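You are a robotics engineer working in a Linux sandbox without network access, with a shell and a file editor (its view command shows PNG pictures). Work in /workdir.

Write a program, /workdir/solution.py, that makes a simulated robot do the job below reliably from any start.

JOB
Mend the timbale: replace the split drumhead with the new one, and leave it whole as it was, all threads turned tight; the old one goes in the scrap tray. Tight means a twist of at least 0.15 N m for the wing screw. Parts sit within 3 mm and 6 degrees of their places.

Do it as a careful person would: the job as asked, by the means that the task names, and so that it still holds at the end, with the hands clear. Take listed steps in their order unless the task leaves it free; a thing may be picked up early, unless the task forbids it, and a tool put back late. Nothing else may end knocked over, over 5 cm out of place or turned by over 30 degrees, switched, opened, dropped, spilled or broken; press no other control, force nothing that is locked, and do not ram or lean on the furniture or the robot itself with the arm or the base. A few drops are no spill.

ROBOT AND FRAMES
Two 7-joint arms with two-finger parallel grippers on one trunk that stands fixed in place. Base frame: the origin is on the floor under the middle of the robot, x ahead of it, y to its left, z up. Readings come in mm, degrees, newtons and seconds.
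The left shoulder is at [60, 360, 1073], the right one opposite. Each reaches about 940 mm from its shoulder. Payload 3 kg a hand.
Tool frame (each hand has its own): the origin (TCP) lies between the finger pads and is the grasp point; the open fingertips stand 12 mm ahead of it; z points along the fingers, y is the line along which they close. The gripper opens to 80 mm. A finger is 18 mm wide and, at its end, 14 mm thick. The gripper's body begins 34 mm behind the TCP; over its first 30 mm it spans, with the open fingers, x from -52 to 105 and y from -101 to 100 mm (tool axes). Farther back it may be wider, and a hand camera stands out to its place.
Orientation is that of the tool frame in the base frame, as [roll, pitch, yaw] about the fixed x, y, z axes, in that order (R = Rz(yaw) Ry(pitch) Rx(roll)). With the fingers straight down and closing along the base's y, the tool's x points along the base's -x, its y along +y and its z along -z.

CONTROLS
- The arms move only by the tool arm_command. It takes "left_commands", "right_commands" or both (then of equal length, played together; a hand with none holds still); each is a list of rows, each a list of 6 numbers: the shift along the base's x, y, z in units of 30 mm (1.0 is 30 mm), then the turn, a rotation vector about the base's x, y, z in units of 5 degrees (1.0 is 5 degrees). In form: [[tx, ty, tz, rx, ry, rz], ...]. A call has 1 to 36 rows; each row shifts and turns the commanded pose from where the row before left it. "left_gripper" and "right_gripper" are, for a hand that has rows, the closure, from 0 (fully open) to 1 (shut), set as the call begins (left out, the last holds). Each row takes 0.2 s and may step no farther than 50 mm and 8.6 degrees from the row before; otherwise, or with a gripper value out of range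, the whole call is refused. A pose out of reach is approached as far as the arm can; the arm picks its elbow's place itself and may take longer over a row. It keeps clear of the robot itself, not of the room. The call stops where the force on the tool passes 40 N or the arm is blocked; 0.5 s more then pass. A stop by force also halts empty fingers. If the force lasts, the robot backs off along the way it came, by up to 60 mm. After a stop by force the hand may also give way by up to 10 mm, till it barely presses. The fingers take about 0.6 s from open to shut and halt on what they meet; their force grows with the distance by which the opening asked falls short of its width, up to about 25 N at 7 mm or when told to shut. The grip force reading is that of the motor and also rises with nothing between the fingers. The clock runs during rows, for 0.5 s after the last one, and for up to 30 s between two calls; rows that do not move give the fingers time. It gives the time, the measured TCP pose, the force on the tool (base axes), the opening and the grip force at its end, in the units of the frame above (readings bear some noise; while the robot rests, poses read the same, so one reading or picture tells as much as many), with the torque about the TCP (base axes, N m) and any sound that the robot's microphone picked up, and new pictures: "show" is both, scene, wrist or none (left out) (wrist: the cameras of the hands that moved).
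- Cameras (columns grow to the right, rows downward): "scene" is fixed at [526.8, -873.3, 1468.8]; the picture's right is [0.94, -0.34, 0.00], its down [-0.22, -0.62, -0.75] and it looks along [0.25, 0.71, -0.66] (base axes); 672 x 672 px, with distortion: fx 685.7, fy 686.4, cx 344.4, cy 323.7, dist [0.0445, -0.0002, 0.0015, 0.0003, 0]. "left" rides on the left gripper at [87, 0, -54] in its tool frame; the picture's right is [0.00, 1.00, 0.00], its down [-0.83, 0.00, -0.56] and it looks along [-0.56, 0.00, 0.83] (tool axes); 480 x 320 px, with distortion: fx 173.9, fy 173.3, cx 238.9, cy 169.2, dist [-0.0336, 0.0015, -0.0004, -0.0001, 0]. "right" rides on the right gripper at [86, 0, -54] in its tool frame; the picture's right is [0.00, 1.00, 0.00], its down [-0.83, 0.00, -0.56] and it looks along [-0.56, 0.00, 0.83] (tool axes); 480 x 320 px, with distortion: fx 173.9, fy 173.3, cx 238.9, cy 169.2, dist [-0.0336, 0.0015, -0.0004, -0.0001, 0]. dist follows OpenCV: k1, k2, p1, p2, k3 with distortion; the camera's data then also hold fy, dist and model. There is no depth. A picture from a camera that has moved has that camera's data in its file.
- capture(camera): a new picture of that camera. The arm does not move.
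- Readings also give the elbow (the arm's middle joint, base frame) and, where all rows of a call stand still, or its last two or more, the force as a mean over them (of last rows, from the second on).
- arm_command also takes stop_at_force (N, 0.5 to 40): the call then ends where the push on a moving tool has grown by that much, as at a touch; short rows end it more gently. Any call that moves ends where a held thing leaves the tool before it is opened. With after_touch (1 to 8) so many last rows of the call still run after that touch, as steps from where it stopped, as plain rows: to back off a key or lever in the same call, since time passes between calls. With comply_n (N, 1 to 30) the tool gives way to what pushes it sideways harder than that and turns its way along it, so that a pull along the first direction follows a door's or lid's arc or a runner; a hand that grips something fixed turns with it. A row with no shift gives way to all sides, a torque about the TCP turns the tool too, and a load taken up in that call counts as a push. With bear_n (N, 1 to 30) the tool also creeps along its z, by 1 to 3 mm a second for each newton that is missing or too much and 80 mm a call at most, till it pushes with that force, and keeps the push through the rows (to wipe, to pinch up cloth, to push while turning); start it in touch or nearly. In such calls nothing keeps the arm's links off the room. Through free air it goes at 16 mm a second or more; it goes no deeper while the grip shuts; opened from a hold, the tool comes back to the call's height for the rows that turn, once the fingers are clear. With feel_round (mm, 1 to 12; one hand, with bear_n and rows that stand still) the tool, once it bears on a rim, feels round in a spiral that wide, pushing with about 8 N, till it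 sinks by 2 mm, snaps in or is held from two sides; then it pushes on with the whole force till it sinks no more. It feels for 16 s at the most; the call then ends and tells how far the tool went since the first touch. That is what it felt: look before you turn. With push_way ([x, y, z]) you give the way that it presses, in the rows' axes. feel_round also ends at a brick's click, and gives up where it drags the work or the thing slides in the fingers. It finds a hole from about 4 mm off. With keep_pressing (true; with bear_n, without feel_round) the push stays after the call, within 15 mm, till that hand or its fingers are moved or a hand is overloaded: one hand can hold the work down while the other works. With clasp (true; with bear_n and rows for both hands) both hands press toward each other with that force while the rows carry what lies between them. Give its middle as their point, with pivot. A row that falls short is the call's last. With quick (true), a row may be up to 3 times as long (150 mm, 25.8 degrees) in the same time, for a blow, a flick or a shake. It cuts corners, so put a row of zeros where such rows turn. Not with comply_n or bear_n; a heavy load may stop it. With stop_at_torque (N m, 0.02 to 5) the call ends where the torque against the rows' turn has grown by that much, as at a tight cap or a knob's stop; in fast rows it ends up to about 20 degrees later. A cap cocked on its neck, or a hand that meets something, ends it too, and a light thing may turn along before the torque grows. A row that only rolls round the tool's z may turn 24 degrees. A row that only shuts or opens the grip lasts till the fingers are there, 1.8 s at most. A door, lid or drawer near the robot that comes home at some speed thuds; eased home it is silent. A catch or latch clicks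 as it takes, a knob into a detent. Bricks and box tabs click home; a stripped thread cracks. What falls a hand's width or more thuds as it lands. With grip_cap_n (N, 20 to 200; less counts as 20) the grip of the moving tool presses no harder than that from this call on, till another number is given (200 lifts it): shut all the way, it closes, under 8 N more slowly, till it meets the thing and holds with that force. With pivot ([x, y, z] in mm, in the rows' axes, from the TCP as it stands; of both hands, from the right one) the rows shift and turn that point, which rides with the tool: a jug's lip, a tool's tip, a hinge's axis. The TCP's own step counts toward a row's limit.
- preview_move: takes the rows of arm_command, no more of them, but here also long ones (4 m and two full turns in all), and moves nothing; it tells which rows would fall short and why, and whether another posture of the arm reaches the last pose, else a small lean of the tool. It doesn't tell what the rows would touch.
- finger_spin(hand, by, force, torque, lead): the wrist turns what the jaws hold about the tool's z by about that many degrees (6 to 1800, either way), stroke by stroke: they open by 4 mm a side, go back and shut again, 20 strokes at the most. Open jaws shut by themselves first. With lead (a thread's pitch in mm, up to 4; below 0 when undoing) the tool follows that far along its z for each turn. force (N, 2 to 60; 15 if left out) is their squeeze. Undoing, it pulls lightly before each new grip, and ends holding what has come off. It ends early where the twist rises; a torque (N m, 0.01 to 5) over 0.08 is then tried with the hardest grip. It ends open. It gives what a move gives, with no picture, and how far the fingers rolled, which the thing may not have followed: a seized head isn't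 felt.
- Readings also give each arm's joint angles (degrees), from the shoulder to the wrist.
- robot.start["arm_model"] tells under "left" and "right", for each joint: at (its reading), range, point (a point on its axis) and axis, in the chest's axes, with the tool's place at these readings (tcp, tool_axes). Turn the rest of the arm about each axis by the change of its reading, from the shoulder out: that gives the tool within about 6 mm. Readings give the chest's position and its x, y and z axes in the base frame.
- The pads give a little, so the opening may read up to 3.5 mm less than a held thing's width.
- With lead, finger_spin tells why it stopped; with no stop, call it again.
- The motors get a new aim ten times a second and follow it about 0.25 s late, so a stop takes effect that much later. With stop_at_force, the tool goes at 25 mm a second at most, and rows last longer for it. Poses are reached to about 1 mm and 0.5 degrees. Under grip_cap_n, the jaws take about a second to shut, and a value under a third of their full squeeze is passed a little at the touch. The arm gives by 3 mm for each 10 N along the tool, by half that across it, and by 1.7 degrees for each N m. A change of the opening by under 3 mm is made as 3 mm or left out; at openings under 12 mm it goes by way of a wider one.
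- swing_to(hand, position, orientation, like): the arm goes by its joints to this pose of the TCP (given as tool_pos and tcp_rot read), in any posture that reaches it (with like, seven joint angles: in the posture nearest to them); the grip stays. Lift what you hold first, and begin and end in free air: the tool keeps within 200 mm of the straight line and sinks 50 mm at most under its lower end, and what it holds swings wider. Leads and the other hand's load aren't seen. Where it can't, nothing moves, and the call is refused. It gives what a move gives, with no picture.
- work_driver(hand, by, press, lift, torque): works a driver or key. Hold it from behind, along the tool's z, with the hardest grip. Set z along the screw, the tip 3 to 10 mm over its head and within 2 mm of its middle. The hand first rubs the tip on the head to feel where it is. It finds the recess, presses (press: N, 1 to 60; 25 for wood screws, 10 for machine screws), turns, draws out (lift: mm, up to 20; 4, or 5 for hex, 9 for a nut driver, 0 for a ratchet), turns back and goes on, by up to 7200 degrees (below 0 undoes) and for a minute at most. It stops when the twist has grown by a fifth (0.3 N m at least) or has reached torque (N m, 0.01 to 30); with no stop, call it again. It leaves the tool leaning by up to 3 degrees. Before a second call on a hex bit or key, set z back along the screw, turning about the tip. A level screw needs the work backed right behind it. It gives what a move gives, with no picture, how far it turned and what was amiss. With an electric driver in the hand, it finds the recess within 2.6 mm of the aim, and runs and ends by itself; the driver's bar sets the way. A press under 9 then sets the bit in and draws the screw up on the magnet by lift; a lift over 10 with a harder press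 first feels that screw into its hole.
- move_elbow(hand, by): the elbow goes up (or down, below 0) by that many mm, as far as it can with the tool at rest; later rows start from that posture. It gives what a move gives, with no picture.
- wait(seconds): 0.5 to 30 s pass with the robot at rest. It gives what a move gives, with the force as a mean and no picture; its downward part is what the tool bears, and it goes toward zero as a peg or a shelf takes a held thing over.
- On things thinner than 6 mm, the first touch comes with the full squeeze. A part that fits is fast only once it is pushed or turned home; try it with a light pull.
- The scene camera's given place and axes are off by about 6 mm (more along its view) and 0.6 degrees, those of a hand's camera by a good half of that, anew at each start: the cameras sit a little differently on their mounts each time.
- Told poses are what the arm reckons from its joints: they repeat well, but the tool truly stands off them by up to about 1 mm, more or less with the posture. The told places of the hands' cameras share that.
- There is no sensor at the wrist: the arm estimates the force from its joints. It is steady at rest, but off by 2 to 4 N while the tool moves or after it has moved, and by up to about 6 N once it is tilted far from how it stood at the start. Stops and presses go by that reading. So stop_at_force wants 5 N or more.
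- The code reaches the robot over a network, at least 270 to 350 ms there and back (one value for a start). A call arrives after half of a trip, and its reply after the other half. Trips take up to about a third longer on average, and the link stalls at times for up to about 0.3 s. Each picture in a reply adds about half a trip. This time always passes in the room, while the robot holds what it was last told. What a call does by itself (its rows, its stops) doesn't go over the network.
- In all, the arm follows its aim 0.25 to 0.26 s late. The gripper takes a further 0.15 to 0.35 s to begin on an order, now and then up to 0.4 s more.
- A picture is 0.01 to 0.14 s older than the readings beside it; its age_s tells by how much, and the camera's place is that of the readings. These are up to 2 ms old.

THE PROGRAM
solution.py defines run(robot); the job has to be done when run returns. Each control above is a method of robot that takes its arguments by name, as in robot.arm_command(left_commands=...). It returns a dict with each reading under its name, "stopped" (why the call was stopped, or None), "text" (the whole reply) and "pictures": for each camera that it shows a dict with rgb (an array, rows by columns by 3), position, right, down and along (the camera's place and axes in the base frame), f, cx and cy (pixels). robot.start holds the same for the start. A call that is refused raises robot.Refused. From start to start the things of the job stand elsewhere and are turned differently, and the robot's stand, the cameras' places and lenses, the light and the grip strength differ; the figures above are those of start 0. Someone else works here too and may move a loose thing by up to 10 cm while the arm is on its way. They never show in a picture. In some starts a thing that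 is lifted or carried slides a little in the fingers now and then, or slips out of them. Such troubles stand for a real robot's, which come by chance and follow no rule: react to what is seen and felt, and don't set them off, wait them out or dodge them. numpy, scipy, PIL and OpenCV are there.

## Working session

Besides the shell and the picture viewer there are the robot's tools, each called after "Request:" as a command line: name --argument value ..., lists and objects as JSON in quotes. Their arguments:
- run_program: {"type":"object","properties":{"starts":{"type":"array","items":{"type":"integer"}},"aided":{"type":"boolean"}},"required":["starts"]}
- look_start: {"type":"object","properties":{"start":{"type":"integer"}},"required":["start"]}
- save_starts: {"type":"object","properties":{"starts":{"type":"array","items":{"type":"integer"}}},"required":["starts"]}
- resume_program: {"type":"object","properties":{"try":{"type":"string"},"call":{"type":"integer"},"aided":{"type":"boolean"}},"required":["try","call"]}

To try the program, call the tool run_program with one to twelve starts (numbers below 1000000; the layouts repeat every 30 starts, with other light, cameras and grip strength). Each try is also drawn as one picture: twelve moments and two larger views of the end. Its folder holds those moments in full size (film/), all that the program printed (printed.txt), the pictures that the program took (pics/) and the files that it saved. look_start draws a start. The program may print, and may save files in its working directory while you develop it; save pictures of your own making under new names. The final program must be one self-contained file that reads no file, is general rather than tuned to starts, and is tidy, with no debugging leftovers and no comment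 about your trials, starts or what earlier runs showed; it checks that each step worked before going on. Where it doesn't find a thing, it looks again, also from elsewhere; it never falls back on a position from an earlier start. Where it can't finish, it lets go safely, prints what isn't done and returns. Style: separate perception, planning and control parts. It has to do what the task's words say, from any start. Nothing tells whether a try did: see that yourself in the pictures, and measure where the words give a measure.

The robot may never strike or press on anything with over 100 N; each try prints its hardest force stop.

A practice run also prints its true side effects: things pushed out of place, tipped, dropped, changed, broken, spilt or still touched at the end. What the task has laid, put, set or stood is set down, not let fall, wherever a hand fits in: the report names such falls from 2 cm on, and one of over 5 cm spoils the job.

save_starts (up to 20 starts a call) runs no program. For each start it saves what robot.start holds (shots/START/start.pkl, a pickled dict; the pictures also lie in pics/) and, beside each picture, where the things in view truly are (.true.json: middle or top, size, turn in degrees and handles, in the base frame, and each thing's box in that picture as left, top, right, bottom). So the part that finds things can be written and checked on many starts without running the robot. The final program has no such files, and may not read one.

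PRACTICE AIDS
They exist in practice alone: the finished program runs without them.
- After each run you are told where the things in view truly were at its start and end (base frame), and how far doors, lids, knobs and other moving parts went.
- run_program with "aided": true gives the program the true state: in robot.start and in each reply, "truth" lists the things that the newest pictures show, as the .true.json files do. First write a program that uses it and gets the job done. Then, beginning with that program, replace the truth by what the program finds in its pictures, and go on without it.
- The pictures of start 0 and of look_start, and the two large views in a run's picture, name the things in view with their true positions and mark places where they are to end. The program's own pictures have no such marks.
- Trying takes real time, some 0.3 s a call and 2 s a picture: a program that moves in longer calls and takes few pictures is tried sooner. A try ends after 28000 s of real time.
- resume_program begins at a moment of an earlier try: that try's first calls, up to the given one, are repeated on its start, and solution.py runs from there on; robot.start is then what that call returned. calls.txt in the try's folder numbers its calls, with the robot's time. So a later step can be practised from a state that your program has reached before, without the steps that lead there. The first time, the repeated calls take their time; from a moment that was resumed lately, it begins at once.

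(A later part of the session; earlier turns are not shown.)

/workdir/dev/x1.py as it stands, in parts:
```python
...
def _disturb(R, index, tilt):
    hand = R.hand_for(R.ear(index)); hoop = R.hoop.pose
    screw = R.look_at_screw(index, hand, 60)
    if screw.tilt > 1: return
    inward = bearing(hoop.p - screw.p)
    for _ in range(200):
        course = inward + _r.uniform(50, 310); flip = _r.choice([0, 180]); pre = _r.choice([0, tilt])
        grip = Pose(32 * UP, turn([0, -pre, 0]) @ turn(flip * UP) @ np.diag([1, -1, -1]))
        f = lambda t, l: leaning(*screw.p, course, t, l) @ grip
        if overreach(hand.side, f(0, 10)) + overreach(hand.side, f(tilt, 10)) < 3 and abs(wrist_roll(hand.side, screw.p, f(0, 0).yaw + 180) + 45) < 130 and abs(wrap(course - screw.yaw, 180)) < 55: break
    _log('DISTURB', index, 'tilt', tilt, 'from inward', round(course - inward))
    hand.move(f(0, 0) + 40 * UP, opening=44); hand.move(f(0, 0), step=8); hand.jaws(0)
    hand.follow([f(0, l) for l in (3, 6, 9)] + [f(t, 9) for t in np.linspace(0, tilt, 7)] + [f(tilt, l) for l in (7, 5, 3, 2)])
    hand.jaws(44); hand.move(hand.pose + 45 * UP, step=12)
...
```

```bash
cd /workdir; for s in 9 1 0 3 5 21; do echo "== $s"; grep -E "DISTURB|FIX|TROUBLE|is_free (True|False)| ! " runs/020_start$s/log.txt | grep -v "tighten>" | sed -E 's/ +/ /g; s/^ ?([0-9]+) [0-9.]+ /\1 /; s/\[ /[/; s/DISTURB/D/; s/FIX //; s/from inward/in/; s/lean-in/in/; s/drum //; s/\.[0-9]? /  /g; s/RES is_free/free/; s/ +/ /g' | cut -c1-110 | awk '{printf "%s%s", (/ D /?"\n":" | "), $0} END{print ""}'; done
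```

```text
== 9
 | 57 free True | 103 free True
113 D 3 tilt 18 in 130 | 115 TROUBLE the right hand cannot reach its goal _experiment>_disturb>move>_check_arrival>_trouble
123 D 1 tilt 18 in 230 | 147 1 0 centre seen 13 gap 8 true 12 882 in -139 [709 70.5] 0 | 172 1 1 centre seen 13 gap 7 true 11 882 in 140 [709 70.4] 0 | 197 1 2 centre seen 12 gap 7 true 11 882 in 59 [709 70.7] 0 | 222 1 3 centre seen 13 gap 10 true 11 882 in -41 [709 70.5] 0 | 247 1 4 right seen 43 gap 20 true 43 878 in -130 [708 71 ] -1 | 271 1 5 centre seen 12 gap 9 true 11 882 in -136 [708 70.7] 0
284 D 3 tilt 7 in 265 | 290 TROUBLE the left hand cannot reach its goal _experiment>_disturb>move>_check_arrival>_trouble | 315 1 0 right seen 43 gap 21 true 42 878 in 136 [708 71.1] 0 | 339 1 1 ok seen 0 gap 1 true 0 877 in -41 [708 71.1] 0 | 363 3 0 centre seen 14 gap 8 true 12 882 in -76 [708 71 ] 0 | 388 3 1 centre seen 12 gap 6 true 12 882 in 168 [708 71.2] 0 | 413 3 2 right seen 18 gap 9 true 16 877 in 66 [708 71.2] 0 | 437 3 3 ok seen 0 gap 1 true 0 877 in 92 [708 71.3] 0
443 D 1 tilt 18 in 93 | 467 1 0 ok seen 0 gap 0 true 0 877 in -110 [707 77.5] -3 | 497 free False | 541 free False
== 1
 | 55 free True | 99 free True
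107 D 0 tilt 18 in 274 | 131 0 0 ok seen 0 gap 1 true 0 877 in 90 [708 -76.3] 3
137 D 1 tilt 18 in 172 | 161 1 0 ok seen 0 gap 0 true 0 877 in 62 [700 -67.3] 2
169 D 0 tilt 7 in 224 | 193 0 0 ok seen 0 gap 0 true 0 877 in 85 [702 -62.5] 2
199 D 1 tilt 7 in 178 | 223 1 0 ok seen 0 gap 0 true 0 877 in 72 [698 -57.4] 1
229 D 0 tilt 18 in 256 | 253 0 0 ok seen 0 gap 0 true 0 877 in 100 [700 -52.6] 3
259 D 1 tilt 18 in 198 | 283 1 0 ok seen 0 gap 0 true 0 877 in 79 [694 -48.6] 4 | 313 free False | 357 free False
== 0
 | 55 free True | 99 free True
107 D 3 tilt 18 in 202 | 131 3 0 centre seen 11 gap 4 true 11 882 in -151 [710 -130 ] 0 | 156 3 1 centre seen 13 gap 8 true 13 882 in 127 [710 -129.6] 0 | 181 3 2 right seen 17 gap 9 true 17 877 in 10 [710 -129.7] 0 | 205 3 3 centre seen 13 gap 7 true 12 882 in -165 [709 -129.4] 1 | 230 3 4 centre seen 13 gap 7 true 12 882 in 116 [710 -129.6] 1 | 255 3 5 right seen 31 gap 18 true 31 878 in 20 [709 -129.5] 1 | 261 TROUBLE the right hand cannot reach its goal _experiment>_fix>stand_screw_up>move>_check_arrival>_trouble
268 D 2 tilt 18 in 130 | 292 2 0 right seen 18 gap 10 true 18 877 in 130 [709 -129.5] 0 | 316 2 1 ok seen 0 gap 0 true 0 877 in 107 [709 -129.7] 0
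322 D 3 tilt 7 in 211 | 346 3 0 centre seen 11 gap 6 true 11 882 in -147 [709 -129.7] 2 | 371 3 1 centre seen 10 gap 6 true 9 882 in 141 [709 -129.6] 2 | 396 3 2 centre seen 10 gap 6 true 10 882 in -145 [710 -129.6] 1 | 421 3 3 ok seen 0 gap 2 true 0 877 in 92 [710 -130.7] 2
427 D 2 tilt 7 in 278 | 451 2 0 ok seen 0 gap 0 true 0 877 in 125 [710 -133.2] 4
457 D 3 tilt 18 in 159 | 481 3 0 right seen 20 gap 11 true 20 878 in 141 [709 -132.5] 5 | 505 3 1 ok seen 0 gap 0 true 0 877 in 88 [710 -132.8] 5
511 D 2 tilt 18 in 135 | 535 2 0 centre seen 11 gap 7 true 11 882 in 123 [707 -134 ] 4 | 560 2 1 centre seen 11 gap 7 true 11 882 in 39 [707 -134 ] 4 | 585 2 2 centre seen 12 gap 7 true 12 882 in -35 [707 -134.1] 5 | 610 2 3 centre seen 13 gap 9 true 12 882 in -129 [707 -134.1] 5 | 615 TROUBLE the fingers do not hold a wing screw _experiment>_fix>centre>_grip>_trouble | 648 free False | 716 free False
== 3
 | 54 free True | 98 free True
106 D 3 tilt 18 in 153 | 130 3 0 centre seen 14 gap 8 true 12 882 in 159 [709 -29.7] -1 | 155 3 1 right seen 36 gap 19 true 36 879 in 51 [709 -29.7] -1 | 180 3 2 ok seen 0 gap 0 true 0 877 in 146 [709 -28.6] -1
186 D 2 tilt 18 in 295 | 210 2 0 right seen 17 gap 7 true 15 876 in -60 [709 -28.1] -1 | 234 2 1 ok seen 0 gap 0 true 0 877 in -128 [709 -28.6] -1
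240 D 3 tilt 7 in 170 | 264 3 0 centre seen 9 gap 6 true 8 881 in 161 [709 -30.8] 1 | 289 3 1 ok seen 0 gap 1 true 0 877 in 85 [709 -30.7] 1
295 D 2 tilt 7 in 260 | 319 2 0 ok seen 0 gap 0 true 0 877 in 175 [707 -35.8] 2
325 D 3 tilt 18 in 240 | 349 3 0 ok seen 0 gap 1 true 0 877 in 93 [713 -36.6] 5
355 D 2 tilt 18 in 255 | 379 2 0 ok seen 0 gap 0 true 0 877 in 164 [712 -42.5] 7 | 409 free False | 453 free False
== 5
 | 56 free True | 100 free True
108 D 3 tilt 18 in 235 | 138 3 0 right seen 17 gap 8 true 16 877 in -144 [689 -12.6] 21 | 142 ! _experiment>_fix>stand_screw_up>follow r [789.0, -49.2, 874.8] [-179.8, 0.1, 14.2] o 5 F [-4.1, -2.0, 22 | 142 TROUBLE the right hand met something in its way _experiment>_fix>stand_screw_up>follow>_check_arrival>_tro | 144 ! _experiment>_disturb>look_at_screw>survey>move r [650.8, -103.4, 913.9] [179.9, -0.1, 119.7] o 79 F [0.9
149 D 2 tilt 18 in 291 | 173 2 0 ok seen 0 gap 2 true 0 877 in 60 [691 -13.5] 23 | 211 TROUBLE a wing screw cannot be made out _experiment>_disturb>look_at_screw>_trouble
218 D 2 tilt 7 in 237 | 242 2 0 ok seen 0 gap 0 true 0 877 in -171 [692 -19.5] 25 | 280 TROUBLE a wing screw cannot be made out _experiment>_disturb>look_at_screw>_trouble
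287 D 2 tilt 18 in 245 | 311 2 0 ok seen 0 gap 0 true 0 877 in -97 [694 -23.8] 28 | 361 TROUBLE a wing screw cannot be made out _experiment>start_screws>start_screw>look_at_screw>_trouble | 412 TROUBLE a wing screw cannot be made out _experiment>start_screws>start_screw>look_at_screw>_trouble | 463 TROUBLE a wing screw cannot be made out _experiment>start_screws>start_screw>look_at_screw>_trouble | 514 TROUBLE a wing screw cannot be made out _experiment>start_screws>start_screw>look_at_screw>_trouble
== 21
 | 54 free True | 97 free True
105 D 3 tilt 18 in 53 | 129 3 0 centre seen 14 gap 7 true 13 876 in 75 [708 -30.6] 3 | 154 3 1 centre seen 14 gap 6 true 13 875 in 72 [708 -30.3] 3 | 179 3 2 centre seen 0 gap 3 true 9 875 in 56 [709 -29.7] 4 | 204 3 3 centre seen 13 gap 6 true 15 877 in -72 [709 -29.5] 4 | 229 3 4 right seen 16 gap 8 true 15 877 in -120 [708 -29.3] 3 | 253 3 5 ok seen 0 gap 1 true 0 877 in 37 [708 -28.6] 3 | 277 2 0 centre seen 12 gap 8 true 11 882 in 116 [708 -28.6] 3 | 302 2 1 right seen 17 gap 9 true 17 877 in 10 [708 -28.6] 3 | 326 2 2 ok seen 0 gap 0 true 0 877 in 133 [708 -28.4] 3
332 D 3 tilt 7 in 61 | 356 3 0 centre seen 9 gap 6 true 7 881 in 59 [708 -28.2] 3 | 381 3 1 ok seen 0 gap 0 true 0 877 in 102 [708 -28.1] 4
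387 D 2 tilt 7 in 129 | 411 2 0 ok seen 0 gap 0 true 0 877 in -177 [704 -32 ] 3
417 D 3 tilt 18 in 169 | 441 3 0 right seen 21 gap 10 true 20 878 in 174 [704 -32 ] 3 | 465 3 1 right seen 41 gap 22 true 40 880 in -25 [704 -31.9] 3 | 489 3 2 ok seen 0 gap 0 true 0 877 in 84 [704 -32.4] 4
495 D 2 tilt 18 in 103 | 519 2 0 ok seen 0 gap 0 true 0 877 in 132 [702 -32.5] 2 | 549 free True | 581 free False | 625 free False
```

```bash
cd /workdir && f() { awk -v a=$2 -v b=$3 '$1>=a && $1<=b' runs/020_start$1/log.txt | grep -v ' pic ' | sed -E 's/ +/ /g; s/_experiment>//; s/, /,/g; s/\[ /[/g' | cut -c1-${4:-250}; }; f 5 137 145 300; echo; f 0 254 262; echo; f 9 113 115; f 9 288 290; echo; grep -o 'DR .*' runs/020_start1/log.txt | awk 'NR%40==0' | tr -d '\n' | sed -E 's/ +/ /g'
```

```text
 137 389.1 . _fix>look_at_screw>survey>move r [780.3,-53.6,914.6] [-179.9,0.3,-45.1] o 80.1 F [0.1,2.6,0.0] Tz -0.04 q [5 60 34 55 -30 72 -101] DR [-1.3 1.5 1.1]
 138 389.1 SEE locate_screw [780. -52.1 835.7] yaw 7.9 tilt 16.6 err [-1. 1.9 -0.3] dyaw -0.1 | true [781. -54. 836.] tilt 16 top 877.0 cpu 1.4
 138 389.1 FIX 3 0 right seen 17 gap 8.9 true 16 877.0 lean-in -144 drum [689.6 -12.6] 21
 139 393.7 . _fix>stand_screw_up>move r [787.2,-49.8,915.1] [179.8,0.0,13.8] o 56.1 F [-0.2,3.1,-0.9] Tz -0.03 q [5 65 39 49 -36 76 -159] DR [-0.8 1.1 1.8]
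 140 396.3 . _fix>stand_screw_up>advance r [787.9,-49.8,871.0] [179.9,0.0,13.7] o 56.1 F [-0.5,1.9,1.1] Tz 0.08 q [5 68 38 49 -37 72 -159] DR [-1. 0.8 1.5]
 141 398.0 . _fix>stand_screw_up>jaws r [788.2,-50.2,871.6] [179.8,0.0,13.7] o 5.1 F [1.8,1.5,2.2] Tz 0.01 q [5 68 38 49 -37 72 -159] DR [-1.3 1.2 0.9]
 142 399.9 ! _fix>stand_screw_up>follow r [789.0,-49.2,874.8] [-179.8,0.1,14.2] o 5.4 F [-4.1,-2.0,22.4] Tz -0.01 q [6 68 38 49 -37 73 -160] stopped in row 5 (right hand): the force on the tool passed its limit at 40 N (the reading DR [-12.7 -2.1 2.9]
 142 399.9 TROUBLE the right hand met something in its way _fix>stand_screw_up>follow>_check_arrival>_trouble
 143 401.8 . back_out>rise>move r [788.2,-49.4,1018.9] [-179.5,-2.9,14.3] o 5.4 F [0.2,1.6,-1.5] Tz -0.02 q [6 58 40 45 -34 82 -161] DR [-11.9 -1.9 4. ]
 144 409.1 ! _disturb>look_at_screw>survey>move r [650.8,-103.4,913.9] [179.9,-0.1,119.7] o 79.5 F [0.9,1.2,-1.9] Tz 0.01 q [20 27 4 106 -2 48 85] heard: thud,thud DR [-12.9 -1.8 4. ]

 254 698.1 . _fix>look_at_screw>survey>move r [780.8,-199.7,912.6] [179.7,0.0,-45.0] o 80.0 F [0.7,1.6,1.4] Tz -0.16 q [-8 48 29 76 -24 63 -111] DR [-0.2 4.1 1.9]
 255 698.1 SEE locate_screw [779.9 -199.3 837.3] yaw 155.0 tilt 30.8 err [0.9 0.7 -0.7] dyaw -0.0 | true [779. -200. 838.] tilt 31 top 878.0 cpu 2.1
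 255 698.1 FIX 3 5 right seen 31 gap 18.3 true 31 878.0 lean-in 20 drum [709.8 -129.5] 1
 256 706.0 . _fix>stand_screw_up>move r [767.2,-193.2,916.9] [179.9,12.3,155.3] o 56.0 F [1.3,0.0,0.2] Tz -0.24 q [17 36 -3 92 -9 42 45] DR [-0.6 3.9 1.7]
 257 708.9 . _fix>stand_screw_up>advance r [766.8,-192.8,871.5] [180.0,11.7,155.6] o 56.0 F [1.7,1.5,1.1] Tz 0.03 q [17 40 -3 92 -9 39 46] DR [-0.5 3.2 1.9]
 258 710.7 . _fix>stand_screw_up>jaws r [766.8,-192.9,871.5] [180.0,11.7,155.6] o 5.6 F [1.6,1.4,0.8] Tz 0.03 q [17 40 -3 92 -9 39 46] DR [-0.5 3.3 1.9]
 259 717.1 . _fix>stand_screw_up>follow r [786.4,-202.5,877.9] [-179.9,-18.7,156.2] o 5.6 F [-1.9,2.2,3.4] Tz -0.14 q [6 66 7 41 4 89 34] DR [-0.1 3.1 1.1]
 260 719.2 . _fix>stand_screw_up>jaws r [786.6,-202.6,877.8] [-179.8,-19.0,156.1] o 40.4 F [-1.1,0.4,1.6] Tz -0.15 q [7 67 7 40 4 90 34] DR [-0.3 3.2 1.2]
 261 720.8 . _fix>stand_screw_up>move r [792.8,-206.3,898.1] [-179.9,-18.4,155.6] o 40.4 F [-1.1,-0.1,0.6] Tz -0.08 q [7 73 7 24 4 98 34] DR [7. 0.9 22.8]
 261 720.8 TROUBLE the right hand cannot reach its goal _fix>stand_screw_up>move>_check_arrival>_trouble
 262 723.0 . back_out>rise>move r [792.4,-206.3,1020.4] [179.8,-0.1,155.7] o 40.4 F [-1.5,1.5,0.8] Tz 0.01 q [9 41 4 66 -3 73 37] DR [7.4 0.9 22.4]

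 113 315.3 SEE locate_screw [780.4 0.8 839. ] yaw 159.4 tilt 0.0 err [0.4 0.8 -0. ] dyaw -0.6 | true [780. 0. 839.] tilt 0 top 877.0 cpu 0.9
 113 315.3 DISTURB 3 tilt 18 from inward 130
 114 319.6 . _disturb>move r [777.4,-1.6,911.3] [-177.3,-3.8,-108.6] o 43.7 F [0.7,-0.1,-0.1] Tz 0.05 q [27 68 3 33 -7 80 -42] DR [3.5 0.7 -0.2]
 115 321.0 . _disturb>move r [776.5,-2.0,907.1] [-175.5,-3.6,-128.1] o 43.7 F [0.2,-0.9,0.4] Tz 0.01 q [28 72 -1 27 -4 83 -24] DR [7.4 3.5 -36.3]
 115 321.0 TROUBLE the right hand cannot reach its goal _disturb>move>_check_arrival>_trouble
 288 745.3 . _disturb>follow l [777.7,1.9,873.9] [179.6,4.4,39.8] o 6.5 F [3.8,-3.2,0.2] Tz -0.15 q [22 76 15 24 -11 81 -113] DR [4.2 0.3 -4. ]
 289 747.3 . _disturb>jaws l [776.4,2.9,872.8] [179.9,4.6,39.9] o 44.3 F [1.3,-0.5,-0.2] Tz -0.18 q [22 76 15 26 -11 81 -113] DR [5.5 -0.7 -2.9]
 290 748.9 . _disturb>move l [776.8,3.3,906.2] [179.7,4.5,39.9] o 44.3 F [-0.8,-0.7,-1.6] Tz -0.31 q [22 72 12 27 -8 83 -113] DR [5.1 -1.1 8.7]
 290 748.9 TROUBLE the left hand cannot reach its goal _disturb>move>_check_arrival>_trouble

DR [ 1.5 -2.2 -1.1]DR [ 0.8 -2.6 -1.1]DR [0.9 0.1 2. ]DR [0.6 2.1 7.8]DR [4.7 1.8 4.3]DR [4.5 1.6 2.8]DR [ 6.6 -0.6 0.5]DR [ 0. -0.1 -0.5]DR [ 1.6 1.1 -0.2]DR [-0.7 -0.1 0.6]DR [ 0.9 0. -0.7]DR [ 0.1 0.4 -0.3]
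```

```bash
cd /workdir; wc -l src/*; cat src/00_head* src/05_parts* src/10_geometry* src/30_planning*
```

```text
   14 src/00_head.py
   44 src/05_parts.py
   92 src/10_geometry.py
   60 src/20_view.py
  143 src/22_fit.py
   47 src/24_camera.py
  227 src/26_find.py
  199 src/30_planning.py
  314 src/40_control.py
  218 src/50_job.py
 1358 total
"""Replace a timbale's split drumhead with a two-armed robot.

Lengths are in mm, angles in degrees, and poses in the robot's base frame unless stated otherwise.
The file has five parts: geometry, perception, planning, control, and the job itself.
"""
import contextlib
import itertools
import math

import cv2
import numpy as np
from scipy import ndimage, signal
from scipy.spatial.transform import Rotation


# The parts. A head's or hoop's frame lies in the middle of its foot, the shell's in the middle of its rim,
# a screw's halfway along it with x along the wing, and the tray's and rack's in the middle of their tops.
HEAD_RADIUS, RING_HEIGHT = 84.0, 7.0
FILM_RADIUS, FILM_HEIGHT = 77.3, 10.7
HOOP_PROFILE = [(87.2, 0.0), (87.6, 6.0), (84.2, 20.0)]     # radius, height
HOOP_WALL, HOOP_BORE, HOOP_HEIGHT = 81.0, 80.5, 21.0
HOOP_FLAT = 9.0                                             # a flat of the wall lies this far round from mid-side
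EAR_RADIUS, EAR_HEIGHT = 8.2, 7.5
SHELL_RADIUS, SHELL_HEIGHT = 76.2, 90.0
LUG_RADIUS, LUG_MOUTH, LUG_DEPTH = 6.6, 3.7, 36.0
HEAD_DEPTH, HOOP_DEPTH = 9.0, 7.0                           # how far their feet sit under the shell's rim
SCREW_PLACES = 70.0 * np.array([(1, 1, 0), (-1, 1, 0), (-1, -1, 0), (1, -1, 0)])
WING_TOP, WING_MIDDLE = 37.5, 31.0
THREAD_DEPTH, THREAD_HALF_TURNS = 5.0, 13
WING_CORNERS = np.array([(end * x, face * y, z) for end in (-1, 1) for face in (-1, 1) for x, y, z in (
    (13.5, 1.75, 0.0), (13.5, 2.95, -1.2), (14.7, 1.75, -1.2), (14.7, 1.75, -10.5), (13.5, 2.95, -10.5),
    (4.5, 2.35, -16.5))]) + [0, 0, WING_TOP]
TRAY_WIDTH, TRAY_HEIGHT, TRAY_DEPTH = 200.0, 22.0, 18.0
RACK_HEIGHT, RACK_HOLES = 30.0, np.array([-75.0, -25.0, 25.0, 75.0])

# The gripper, in the tool's frame, with y counted from a pad's face.
FINGERTIP, WIDE_OPEN = 12.0, 80.0
FINGER_SECTION = [(-1, 13), (16, 13), (-1, -12), (50, -34), (20, -40)]
PAD_OUTLINE = np.array([(7.3, 2, 11.6), (7.3, 10, 11.6), (7.3, 10, -3), (-11.7, 10, -3), (-11.7, 2, -3)])


# The arms; places are given for the left one.
SHOULDER = np.array([60.0, 360.0, 1073.0])
ARM_REACH, WRIST_ABOVE, WRIST_BEHIND = 711.0, 207.0, 88.0   # shoulder to wrist; from an upright tool to the wrist
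ROLL_MIDDLE, ROLL_RANGE = -45.0, 152.0                      # the last joint goes this far to either side
SIDEWAYS_POSTURE = [-13, 58, 20, 85, 68, 60, -40]
HOME = np.array([450.0, 420.0, 1050.0])
LOOKOUTS = np.array([(560, 270, 1080), (620, 280, 945), (700, 430, 990), (680, 190, 1010)], float)
ROUND_VIEW, CLOSE_VIEWS = (0, -88, -175), ((60, -40, -135), (20, -90, -175), (60, 0, -60, -120))
BENCH_LEVEL, TRAVEL_HEIGHT = 820.0, 1020.0

# The work.
CROSSWISE, UNDO, DRIVE = (0, 2, 1, 3), 1, -1
GRIP_OVER_HOOP = 38.6                                       # round a wing, the fingertips just clear the hoop
HELD_DEPTH = 3.5                                            # a pinched head's edge behind the fingertips
TOPPLED = 15.5                                              # a screw that leans more has slid off its lug
FARTHEST_MOVE = 108.0                                       # how far a thing is looked for round its last place
TIGHT_TWIST = 0.22                                          # N m, with a margin over the 0.15 asked for

# ======================================================================================== geometry

UP = np.array([0.0, 0.0, 1.0])


def turn(vector):
    """Rotation matrix of a rotation vector given in degrees."""
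    return Rotation.from_rotvec(np.radians(vector)).as_matrix()


def turn_vector(matrix):
    return np.degrees(Rotation.from_matrix(matrix).as_rotvec())


def orthonormal(matrix):
    u, _, v = np.linalg.svd(np.array(matrix, float))
    return u @ v


def heading(angle):
    """Level unit vector at an angle from the x axis."""
    return np.array([math.cos(math.radians(angle)), math.sin(math.radians(angle)), 0.0])


def bearing(vector):
    return math.degrees(math.atan2(vector[1], vector[0]))


def wrap(angle, period=360.0, middle=0.0):
    """The angle's equivalent within half a period of the middle."""
    return (angle - middle + period / 2) % period - period / 2 + middle


def gap(a, b):
    """Level distance between two points."""
    return math.hypot(a[0] - b[0], a[1] - b[1])


def at_height(point, z):
    return np.array([point[0], point[1], z], float)


def unit(vectors):
    return vectors / np.maximum(np.linalg.norm(vectors, axis=-1, keepdims=True), 1e-9)


class Pose:
    """A rigid frame: its origin p and its axes, the columns of R."""

    def __init__(self, p, R=np.eye(3)):
        self.p, self.R = np.array(p, float), np.array(R, float)

    @classmethod
    def level(cls, p, yaw=0.0):
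        return cls(p, turn(yaw * UP))

    @classmethod
    def mean(cls, poses):
        return cls(np.mean([pose.p for pose in poses], 0), orthonormal(np.mean([pose.R for pose in poses], 0)))

    def __matmul__(self, other):
        return Pose(self.out(other.p), self.R @ other.R)

    def __add__(self, shift):
        return Pose(self.p + shift, self.R)

    def __sub__(self, shift):
        return Pose(self.p - shift, self.R)

    def inverse(self):
        return Pose(-self.p @ self.R, self.R.T)

    def out(self, points):
        """Points of this frame in the outer frame."""
        return np.asarray(points) @ self.R.T + self.p

    def into(self, points):
        return (np.asarray(points) - self.p) @ self.R

    def nudged(self, step):
        """Shifted by step[:3] and turned by step[3:], both along its own axes."""
        return self @ Pose(step[:3], turn(step[3:]))

    @property
    def yaw(self):
        return bearing(self.R[:, 0])

    @property
    def tilt(self):
        return math.degrees(math.acos(min(1.0, abs(self.R[2, 2]))))



# ======================================================================================== planning
# `side` is 1 for the left arm and -1 for the right one; a course is the level direction the fingers point in.

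FINGERS_DOWN = np.diag([-1.0, 1.0, -1.0])


def shoulder(side):
    return SHOULDER * [1, side, 1]


def azimuth(side, point):
    return bearing(point - shoulder(side))


def overreach(side, pose):
    """By how much the arm is too short for a tool pose; 0 within its reach."""
    x, y, z = pose.into(shoulder(side))
    return max(0.0, math.hypot(math.hypot(x, y) - WRIST_BEHIND, z + WRIST_ABOVE) - ARM_REACH)


def upright(side, point, yaw):
    """Tool pose with the fingers down, leaning outward no more than the arm needs to reach the point."""
    hinge = np.cross(heading(azimuth(side, point)), UP)
    poses = (Pose(point, turn(lean * hinge) @ turn(yaw * UP) @ FINGERS_DOWN) for lean in np.arange(0, 36, 0.5))
    return min(poses, key=lambda pose: overreach(side, pose))


def sideways(side, course, tilt):
    """Tool axes with one finger over the other, tilted down along a course, the camera toward the robot."""
    along = turn(tilt * heading(course + 90)) @ heading(course)
    across = -side * heading(course + 90)
    return np.c_[across, np.cross(along, across), along]


def posture(side, pose):
    """Joint angles near which the arm takes this pose comfortably."""
    if pose.tilt > 45:
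        return SIDEWAYS_POSTURE
    return [-side * azimuth(side, pose.p), 25, 0, 105, 0, 50, wrist_roll(side, pose.p, pose.yaw + 180)]


def wrist_roll(side, point, yaw):
    """The last joint's angle of an upright hand at this yaw."""
    return wrap(side * (yaw - azimuth(side, point)), 360, ROLL_MIDDLE)


def middle_yaw(side, point):
    """The yaw at which an upright hand over the point has its wrist in the middle of its range."""
    return azimuth(side, point) + side * ROLL_MIDDLE


def split_turn(start, goal, roll_near):
    """The turn between two tool poses, as a tipping of the tool's z and a roll about it near roll_near."""
    axis = np.cross(start.R[:, 2], goal.R[:, 2])
    tipping = unit(axis) * math.degrees(math.atan2(np.linalg.norm(axis), start.R[:, 2] @ goal.R[:, 2]))
    return tipping, wrap(bearing((turn(tipping) @ start.R).T @ goal.R[:, 0]), 360, roll_near)


def straight_path(start, shift, tipping, roll, count):
    """The poses that make this move from a pose in equal steps."""
    return [Pose(start.p + share * shift, turn(share * tipping) @ start.R @ turn(share * roll * UP))
            for share in np.arange(1, count + 1) / count]


def rows_through(poses):
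    """The rows of arm_command that lead from each pose to the next."""
    return [np.r_[(after.p - before.p) / 30, turn_vector(after.R @ before.R.T) / 5].tolist()
            for before, after in zip(poses, poses[1:])]


def wing_grasp(side, wing, hoop, yaw):
    """Tool pose round a wing that stands at this point."""
    pose = upright(side, at_height(wing, hoop.p[2] + GRIP_OVER_HOOP), yaw)
    return pose + 0.4 * pose.tilt * UP


def shell_under(hoop, board):
    return Pose.level(at_height(hoop.p, board + SHELL_HEIGHT), hoop.yaw)


def lug_mouth(shell, ear, misses):
    """Where to stand a screw: on the lug under its ear, and after some misses a little beside it, by turns."""
    mouth = min(shell.out(SCREW_PLACES - LUG_DEPTH * UP), key=lambda point: gap(point, ear))
    return mouth + (1.3 * heading(137 * misses) if misses > 2 else 0)


def wing_over(side, mouth):
    """Where a pinched wing has to be for the screw's foot to stand at a lug's mouth."""
    length = WING_TOP + WING_MIDDLE
    return mouth - length * upright(side, mouth + length * UP, 0).R[:, 2]


def leaning(x, y, z, course, tilt, lift):
    """The frame of a screw that leans toward a course about the point x, y, z, and is drawn out by `lift`."""
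    return Pose([x, y, z], turn(course * UP) @ turn([0, tilt, 0])) @ Pose(lift * UP)


def righting_stages(screw, course, tipped, swung, mouth):
    """A toppled screw's way onto its lug, as arguments for `leaning`; the nearer to upright, the higher it is drawn."""
    rest = screw.tilt - max(tipped, 0)
    ways = [(course, screw.tilt), (course, rest), (course + swung, rest), (course + swung, min(rest, 20))]
    return np.array([(*screw.p, course, screw.tilt, 0)]
                    + [(*screw.p, way, tilt, np.interp(tilt, [20, 40], [12, 2])) for way, tilt in ways]
                    + [(*mouth + WING_TOP * UP, course + swung, 0, lift) for lift in (12, 0)])


def righting(side, screw, hoop, mouth):
    """Tool poses that pinch a toppled screw by its wing, draw it up, and stand it on its lug's mouth.

    The hand begins tipped toward the screw's lean and tips back with the screw. Where the arm could not follow,
    it first swings the screw round in its ear, though not against the hoop's wall.
    """
    roll = wrist_roll(side, screw.p, bearing(screw.R[:, 2]) + 180) - ROLL_MIDDLE
    usable = np.clip(roll, -ROLL_RANGE, ROLL_RANGE)
    course, inward = bearing(screw.R[:, 2]) + side * (usable - roll), bearing(hoop.p - screw.p)
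    room = min(55, abs(wrap(course - inward)))
    swings = [swung for swung in [0, *side * (span(ROLL_RANGE, 8) - usable)]
              if np.abs(wrap(np.linspace(course, course + swung) - inward)).min() >= room]
    fallen = leaning(*screw.p, course, screw.tilt, 0)
    plans = []
    for tipped, swung in itertools.product((12, 6, 0, -4, -8), swings):
        place = at_height(fallen.out((WING_MIDDLE - 3) * UP), hoop.p[2] + GRIP_OVER_HOOP + abs(tipped) / 8)
        grip = fallen.inverse() @ leaning(*place, course, tipped, 0) @ Pose([0, 0, 0], np.diag([1, -1, -1]))
        stages = righting_stages(screw, course, tipped, swung, mouth)
        short = max(overreach(side, leaning(*stage) @ grip) for stage in stages)
        plans.append((10 * short + abs(swung) - 4 * tipped, stages, grip))
    _, stages, grip = min(plans, key=lambda plan: plan[0])
    return [leaning(*stage) @ grip for first, last in zip(stages, stages[1:])
            for stage in np.linspace(first, last, 1 + math.ceil(np.max(np.abs(last - first) / [2, 2, 2, 6, 3, 2])))]


def hoop_grasp(side, droop=0.0):
    """Tool pose, in the hoop's frame, that pinches a flat of its wall; a carried hoop droops from the pinch."""
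    out = heading(side * (90 - HOOP_FLAT))
    axes = turn(droop * np.cross(UP, out)) @ turn(-side * HOOP_FLAT * UP) @ FINGERS_DOWN
    return Pose(HOOP_WALL * out + (HOOP_HEIGHT + 2.5) * UP, axes)


def parking_place(rack):
    """Where the hoop rests on the rack, with its screws hanging down on both sides."""
    return rack @ Pose([6.0, 0.0, 0.0])


def on_pad(side, edge, course, tilt, depth, opening=WIDE_OPEN):
    """Tool pose in which a head's lower edge lies on the lower pad, `depth` behind the fingertip."""
    axes = sideways(side, course, tilt)
    return Pose(edge + axes @ [0, -side * opening / 2, depth - FINGERTIP], axes)


def near_edge(head, course):
    """The point of a head's lower edge that a hand on this course meets first."""
    return head.out(-HEAD_RADIUS * unit(heading(course) @ head.R * [1, 1, 0]))


def scoop(side, head, course, board):
    """Tool poses that bring the lower finger before a head's edge, under it, up to it, and raise it.

    The hand tilts steeply where it would otherwise touch the board, and flattens as the edge comes up.
    """
    edge, way = near_edge(head, course), heading(course)
    tilt = np.interp(edge[2] - board, [30, 60], [33, 15])
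    depth, lift, draw = (np.interp(tilt, [15, 33], ends) for ends in ([4.5, 8.6], [10, 17], [0, 3]))
    under = on_pad(side, edge - 2.5 * UP, course, tilt, depth)
    return (under - 22 * way, under, on_pad(side, edge + 3 * UP, course, tilt, depth),
            on_pad(side, edge + lift * UP - draw * way, course, min(tilt, 18), depth))


def laying_down(side, tray):
    """Openings and tool poses that stand a head's far edge in the tray and let its near edge down on the pad."""
    course = tray.yaw - side * 45
    way = heading(course)
    stages = []
    for opening, slope, tilt, push in ((RING_HEIGHT, 30, 30, 0), (25, 26, 30, 2), (50, 22, 30, 4),
                                       (WIDE_OPEN, 17, 30, 6), (WIDE_OPEN, 8, 36, 7)):
        far_edge = tray.p - TRAY_DEPTH * UP + (HEAD_RADIUS - 7 + push) * way
        edge = far_edge + 2 * HEAD_RADIUS * (math.sin(math.radians(slope)) * UP - math.cos(math.radians(slope)) * way)
        stages.append((opening, on_pad(side, edge, course, tilt, HELD_DEPTH, opening)))
    return stages


def hooking(side, shell, course):
    """Tool poses that hook a tilted head's far side over the shell's rim and draw it back against it."""
    tilt, way = 14, heading(course)
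    along, normal = (turn(tilt * heading(course + 90)) @ np.c_[way, UP]).T
    film = shell.p + 9 * way + (72 * math.tan(math.radians(tilt)) - 4) * UP
    hooked = on_pad(side, film - HEAD_RADIUS * along - HEAD_DEPTH * normal, course, tilt, HELD_DEPTH, RING_HEIGHT)
    return hooked, hooked - 7.5 * way


def sits_on(part, shell, depth):
    """Whether a head or the hoop sits level, in the middle of the shell, with its foot `depth` under the rim."""
    return part.tilt < 1.7 and gap(part.p, shell.p) < 3.5 and abs(shell.p[2] - part.p[2] - depth) < 2.7


def lies_in(head, tray):
    offset = tray.into(head.p)
    return head.tilt < 4 and offset[2] < 6 - TRAY_DEPTH and np.abs(offset[:2]).max() < TRAY_WIDTH / 2 - HEAD_RADIUS + 8
```

```bash
cd /workdir; cat src/40_control*
```

```text
# ========================================================================================= control

class Trouble(Exception):
    """Something did not go as planned."""


class Hand:
    """One arm with its gripper and its camera."""

    def __init__(self, robot, name):
        self.robot, self.name, self.side = robot, name, 1 if name == "left" else -1
        self.camera, self.readings = HandCamera(), dict(robot.start)
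        self.asked_opening, self.trail = WIDE_OPEN, []
        self._view(robot.start)

    @property
    def pose(self):
        axes = Rotation.from_euler("xyz", self._reading("tcp_rot"), degrees=True).as_matrix()
        return Pose(self._reading("tool_pos"), axes)

    @property
    def opening(self):
        return self._reading("opening")

    def look(self):
        return self._view(self._note(self.robot.capture(camera=self.name)))

    def survey(self, point, height, yaws):
        """Views of a point from this far above it, with the camera on different sides."""
        views = []
        for yaw in yaws:
            self.move(upright(self.side, point + height * UP, self.side * yaw), opening=WIDE_OPEN)
            views.append(self.look())
        return views

    def jaws(self, opening, squeeze=200):
        self._play([self.pose] * 2, opening, grip_cap_n=squeeze)

    def move(self, goal, step=40.0, turn_step=8.0, opening=None):
        """Go straight to a pose, by at most `step` mm and `turn_step` degrees a row."""
        self.trail.clear()
        self._go(goal, step, turn_step, opening)

    def advance(self, goal, step=40.0, turn_step=8.0, opening=None, **options):
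        """Like move, but remember the way for back_out."""
        self.trail.append((self.pose, self.asked_opening if opening is None else opening))
        self._go(goal, step, turn_step, opening, **options)

    def follow(self, path):
        """Go through closely spaced poses."""
        self.trail.clear()
        self._play([self.pose] + path, None)
        self._check_arrival(path[-1])

    def back_out(self):
        """Retrace the latest advances, which puts a held thing back where it was, and rise clear."""
        trail, self.trail = self.trail, []
        for pose, opening in reversed(trail):
            if opening != self.asked_opening:
                self.jaws(opening)
            with contextlib.suppress(Trouble):
                self._go(pose, step=np.clip(np.linalg.norm(pose.p - self.pose.p) / 10, 4, 15), turn_step=4)
        self.rise()

    def rise(self):
        pose = self.pose
        if pose.p[2] < TRAVEL_HEIGHT - 20:
            top = at_height(pose.p, TRAVEL_HEIGHT)
            self.move(Pose(top, pose.R) if pose.tilt > 45 else upright(self.side, top, pose.yaw + 180), step=30)

    def swing(self, goal):
        """Go to a pose high over the work by the joints, into a comfortable posture."""
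        self.trail.clear()
        self.rise()
        angles = Rotation.from_matrix(goal.R).as_euler("xyz", degrees=True)
        self._note(self.robot.swing_to(hand=self.name, position=goal.p.tolist(), orientation=angles.tolist(),
                                       like=[float(angle) for angle in posture(self.side, goal)]))
        self._check_arrival(goal)

    def go_home(self):
        home = upright(self.side, HOME * [1, self.side, 1], 0)
        if gap(self.pose.p, home.p) > 20:
            self.swing(home)

    def roll(self, goal, opening=None, pause=1, step=23.0, **options):
        """Set the jaws, steady the tool on the goal's axis for `pause` rows, then roll about it to the goal.

        Returns whether the roll was stopped early.
        """
        start = self.pose
        tipping, roll = self._turn_to(goal)
        count = max(1, math.ceil(abs(roll) / step))
        path = [start] + (straight_path(start, goal.p - start.p, tipping, 0.0, pause) if pause else [])
        path += straight_path(path[-1], np.zeros(3), np.zeros(3), roll, count)
        return self._play(path, opening, **options)

    def load(self):
        """The upward pull and the clockwise twist that the hand exerts at rest, each with an unknown offset."""
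        self._note(self.robot.wait(seconds=0.5))
        return -self._reading("wrist_force")[2], self._reading("torque")[2]

    def _go(self, goal, step, turn_step, opening=None, **options):
        start = self.pose
        tipping, roll = self._turn_to(goal)
        shift = goal.p - start.p
        count = math.ceil(max(1, np.linalg.norm(shift) / step, math.hypot(np.linalg.norm(tipping), roll) / turn_step))
        self._play([start] + straight_path(start, shift, tipping, roll, count), opening, **options)
        self._check_arrival(goal)

    def _turn_to(self, goal):
        """The tipping and the roll that lead to the goal and keep the wrist within its range."""
        sweep = azimuth(self.side, goal.p) - azimuth(self.side, self.pose.p)
        return split_turn(self.pose, goal, self.side * (self._reading("joint angles")[6] - ROLL_MIDDLE) - sweep)

    def _check_arrival(self, goal):
        if self.readings.get("stopped"):
            raise Trouble(f"the {self.name} hand met something in its way")
        if np.linalg.norm(goal.p - self.pose.p) > 10:
            raise Trouble(f"the {self.name} hand cannot reach its goal")

    def _play(self, path, opening, **options):
        rows = rows_through(path)
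        if opening is not None:
            self.asked_opening = opening
            options[f"{self.name}_gripper"] = 1 - opening / WIDE_OPEN
        for first in range(0, len(rows), 36):
            reply = self._note(self.robot.arm_command(**{f"{self.name}_commands": rows[first:first + 36]}, **options))
            if reply["stopped"]:
                return True
        return False

    def _note(self, reply):
        self.readings.update(reply)
        return reply

    def _reading(self, key):
        return self.readings[f"{self.name}_{key}"]

    def _view(self, reply):
        return self.camera.view(reply["pictures"][self.name], self.pose, self.opening)


class WingTurner:
    """Turns one wing screw by half turns of the wrist; between them the jaws open and pass back round the wing.

    Quick half turns are made with the jaws as a loose slot, so that they do not push the drum about.
    """

    CLEAR, SLOT = 36.0, 9.0

    def __init__(self, hand, wing, yaw, hoop, direction):
        """Put the open jaws round the wing, which stands at this point and yaw."""
        self.hand, self.wing, self.hoop, self.direction = hand, wing, hoop, direction
        middle = middle_yaw(hand.side, wing)
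        self.yaw, self.end = wrap(yaw, 180, middle - 60 * direction), middle + 90 * direction
        hand.move(self._grasp() + 36 * UP, opening=self.CLEAR)
        hand.advance(self._grasp(), step=6, stop_at_force=15)

    def centre(self):
        """Pinch the wing from two sides in turn, which brings a leaning screw onto the tool's axis."""
        self._grip()
        self._roll(self.yaw + 90 * self.direction, opening=self.SLOT, pause=3, step=10)
        self._grip()
        self.leave()

    def break_loose(self):
        """Turn the first 60 degrees slowly in a firm grip."""
        self._grip()
        self._roll(self.yaw + 60 * self.direction, step=6)

    def spin(self, half_turns):
        """Turn to the end of the wrist's stroke, and on by so many half turns."""
        if abs(self.end - self.yaw) > 10:
            self._roll(self.end, opening=self.SLOT, pause=4)
        for _ in range(half_turns):
            self._go_back()
            self._roll(self.end, opening=self.SLOT, pause=4)

    def is_free(self):
        """Whether the screw follows a light pull."""
        self._grip()
        slack = self.hand.load()[0]
        self.hand.advance(self._grasp() + 4.5 * UP, step=1.5)
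        pull = self.hand.load()[0] - slack
        self.hand.move(self._grasp(), step=1.5)
        return pull < 5.2

    def tighten(self, limit):
        """Turn slowly in a light grip until the screw is tight; returns the angle it took, or None past the limit."""
        turned, slack = 0.0, self._grip(squeeze=20)
        while turned < limit:
            if abs(self.end - self.yaw) < 10:
                self._go_back()
                slack = self._grip(squeeze=20)
            before = self.yaw
            stopped = self._roll(max(self.end, self.yaw - 30), pause=0, step=6, stop_at_torque=0.3)
            turned += max(before - self.yaw, 2)
            if stopped or self.hand.opening > slack + 1:
                twist = self.hand.load()[1]
                self.hand.jaws(self.CLEAR)
                if twist - self.hand.load()[1] > TIGHT_TWIST:
                    return turned
                slack = min(slack + 0.4, self._grip(squeeze=20))
        return None

    def leave(self):
        self.hand.jaws(self.CLEAR)
        self.hand.move(self.hand.pose + 40 * UP, step=14)

    def _grasp(self):
        return wing_grasp(self.hand.side, self.wing, self.hoop, self.yaw)

    def _grip(self, squeeze=200):
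        self.hand.jaws(0, squeeze)
        if not 4 < self.hand.opening < 12:
            raise Trouble("the fingers do not hold a wing screw")
        return self.hand.opening

    def _go_back(self):
        self._roll(self.yaw - 180 * self.direction, opening=self.CLEAR, pause=3)

    def _roll(self, yaw, **options):
        self.yaw = yaw
        stopped = self.hand.roll(self._grasp(), **options)
        if stopped:
            self.yaw += split_turn(self.hand.pose, self._grasp(), 0)[1]
            if "stop_at_torque" not in options:
                raise Trouble("a wing screw does not turn")
        return stopped


def stand_screw_up(hand, screw, hoop, mouth):
    path = righting(hand.side, screw, hoop, mouth)
    hand.move(path[0] + 45 * UP, opening=56)
    hand.advance(path[0], step=6, stop_at_force=15)
    hand.jaws(0)
    if not 4 < hand.opening < 32:
        raise Trouble("the fingers do not hold a toppled screw")
    hand.follow(path)
    hand.jaws(40)
    hand.move(path[-1] @ Pose(-45 * UP), step=12)


def carry(hand, goal, what, step=20.0):
    """Advance with a pinched thing, and make sure that it is still there."""
    hand.advance(goal, step, turn_step=4)
    if hand.opening < 1:
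        hand.trail.clear()
        raise Trouble(f"{what} slipped out of the fingers")


def move_hoop(hand, hoop, place):
    """Pinch the hoop's wall, lift it with its screws hanging in it, and set it down in another place."""
    pinch, goal = hoop @ hoop_grasp(hand.side), place @ hoop_grasp(hand.side, droop=1.3)
    height = max(pinch.p[2], goal.p[2]) + 85
    hand.move(pinch + 60 * UP, opening=24)
    hand.advance(pinch + 20 * UP, step=14)
    hand.advance(pinch, step=5, stop_at_force=15)
    hand.jaws(0)
    if not 1 < hand.opening < 5:
        raise Trouble("the fingers do not hold the hoop")
    hand.advance(pinch + 25 * UP, step=4, stop_at_force=14)
    carry(hand, Pose(at_height(pinch.p, height), pinch.R), "the hoop", step=14)
    carry(hand, Pose(at_height(goal.p, height), goal.R), "the hoop")
    carry(hand, goal + 22 * UP, "the hoop", step=14)
    hand.advance(goal, step=2)
    hand.jaws(24)
    hand.move(goal + 60 * UP, step=12)


def pick_head(hand, head, course, board):
    """Raise a head's edge on the lower finger and pinch it by its ring alone, then lift it."""
    ready = scoop(hand.side, head, course, board)[0]
    hand.swing(Pose(at_height(ready.p - 20 * heading(course), TRAVEL_HEIGHT), ready.R))
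    hand.advance(ready + 40 * UP - 20 * heading(course), step=25, opening=WIDE_OPEN)
    hand.advance(ready, step=12)
    seen = locate_head([hand.look()], head, reach=15)
    if seen is None or gap(seen.p, head.p) > 8:
        raise Trouble("a drumhead is no longer where it was")
    for pose in scoop(hand.side, seen, course, board)[1:]:
        hand.advance(pose, step=4, turn_step=3)
    hand.look()
    hand.jaws(0)
    if not 4.5 < hand.opening < 7.4:
        raise Trouble("the fingers do not hold a drumhead by its ring")
    carry(hand, hand.pose + 4 * heading(course) + 30 * UP, "a drumhead", step=6)
    carry(hand, Pose(at_height(hand.pose.p, board + 205), sideways(hand.side, course, 15)), "a drumhead", step=15)


def bring_head(hand, goal):
    """Carry the pinched head over to a pose and down to it."""
    carry(hand, Pose(at_height(goal.p, max(hand.pose.p[2], goal.p[2] + 60)), goal.R), "a drumhead")
    carry(hand, goal + 18 * UP, "a drumhead", step=14)
    hand.advance(goal, step=4)


def lay_head_in_tray(hand, tray):
    (_, standing), *stages = laying_down(hand.side, tray)
    bring_head(hand, standing)
    for opening, pose in stages:
        hand.jaws(opening)
        hand.move(pose, step=5, turn_step=2)
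    hand.move(pose - 22 * pose.R[:, 2], step=6)


def seat_head(hand, shell, course):
    hooked, drawn = hooking(hand.side, shell, course)
    bring_head(hand, hooked)
    hand.advance(drawn, step=2)
    hand.jaws(WIDE_OPEN)
    hand.move(drawn - 16 * heading(course) - 2 * UP, step=5)
    hand.move(drawn - 30 * heading(course) + 60 * UP, step=12)
```

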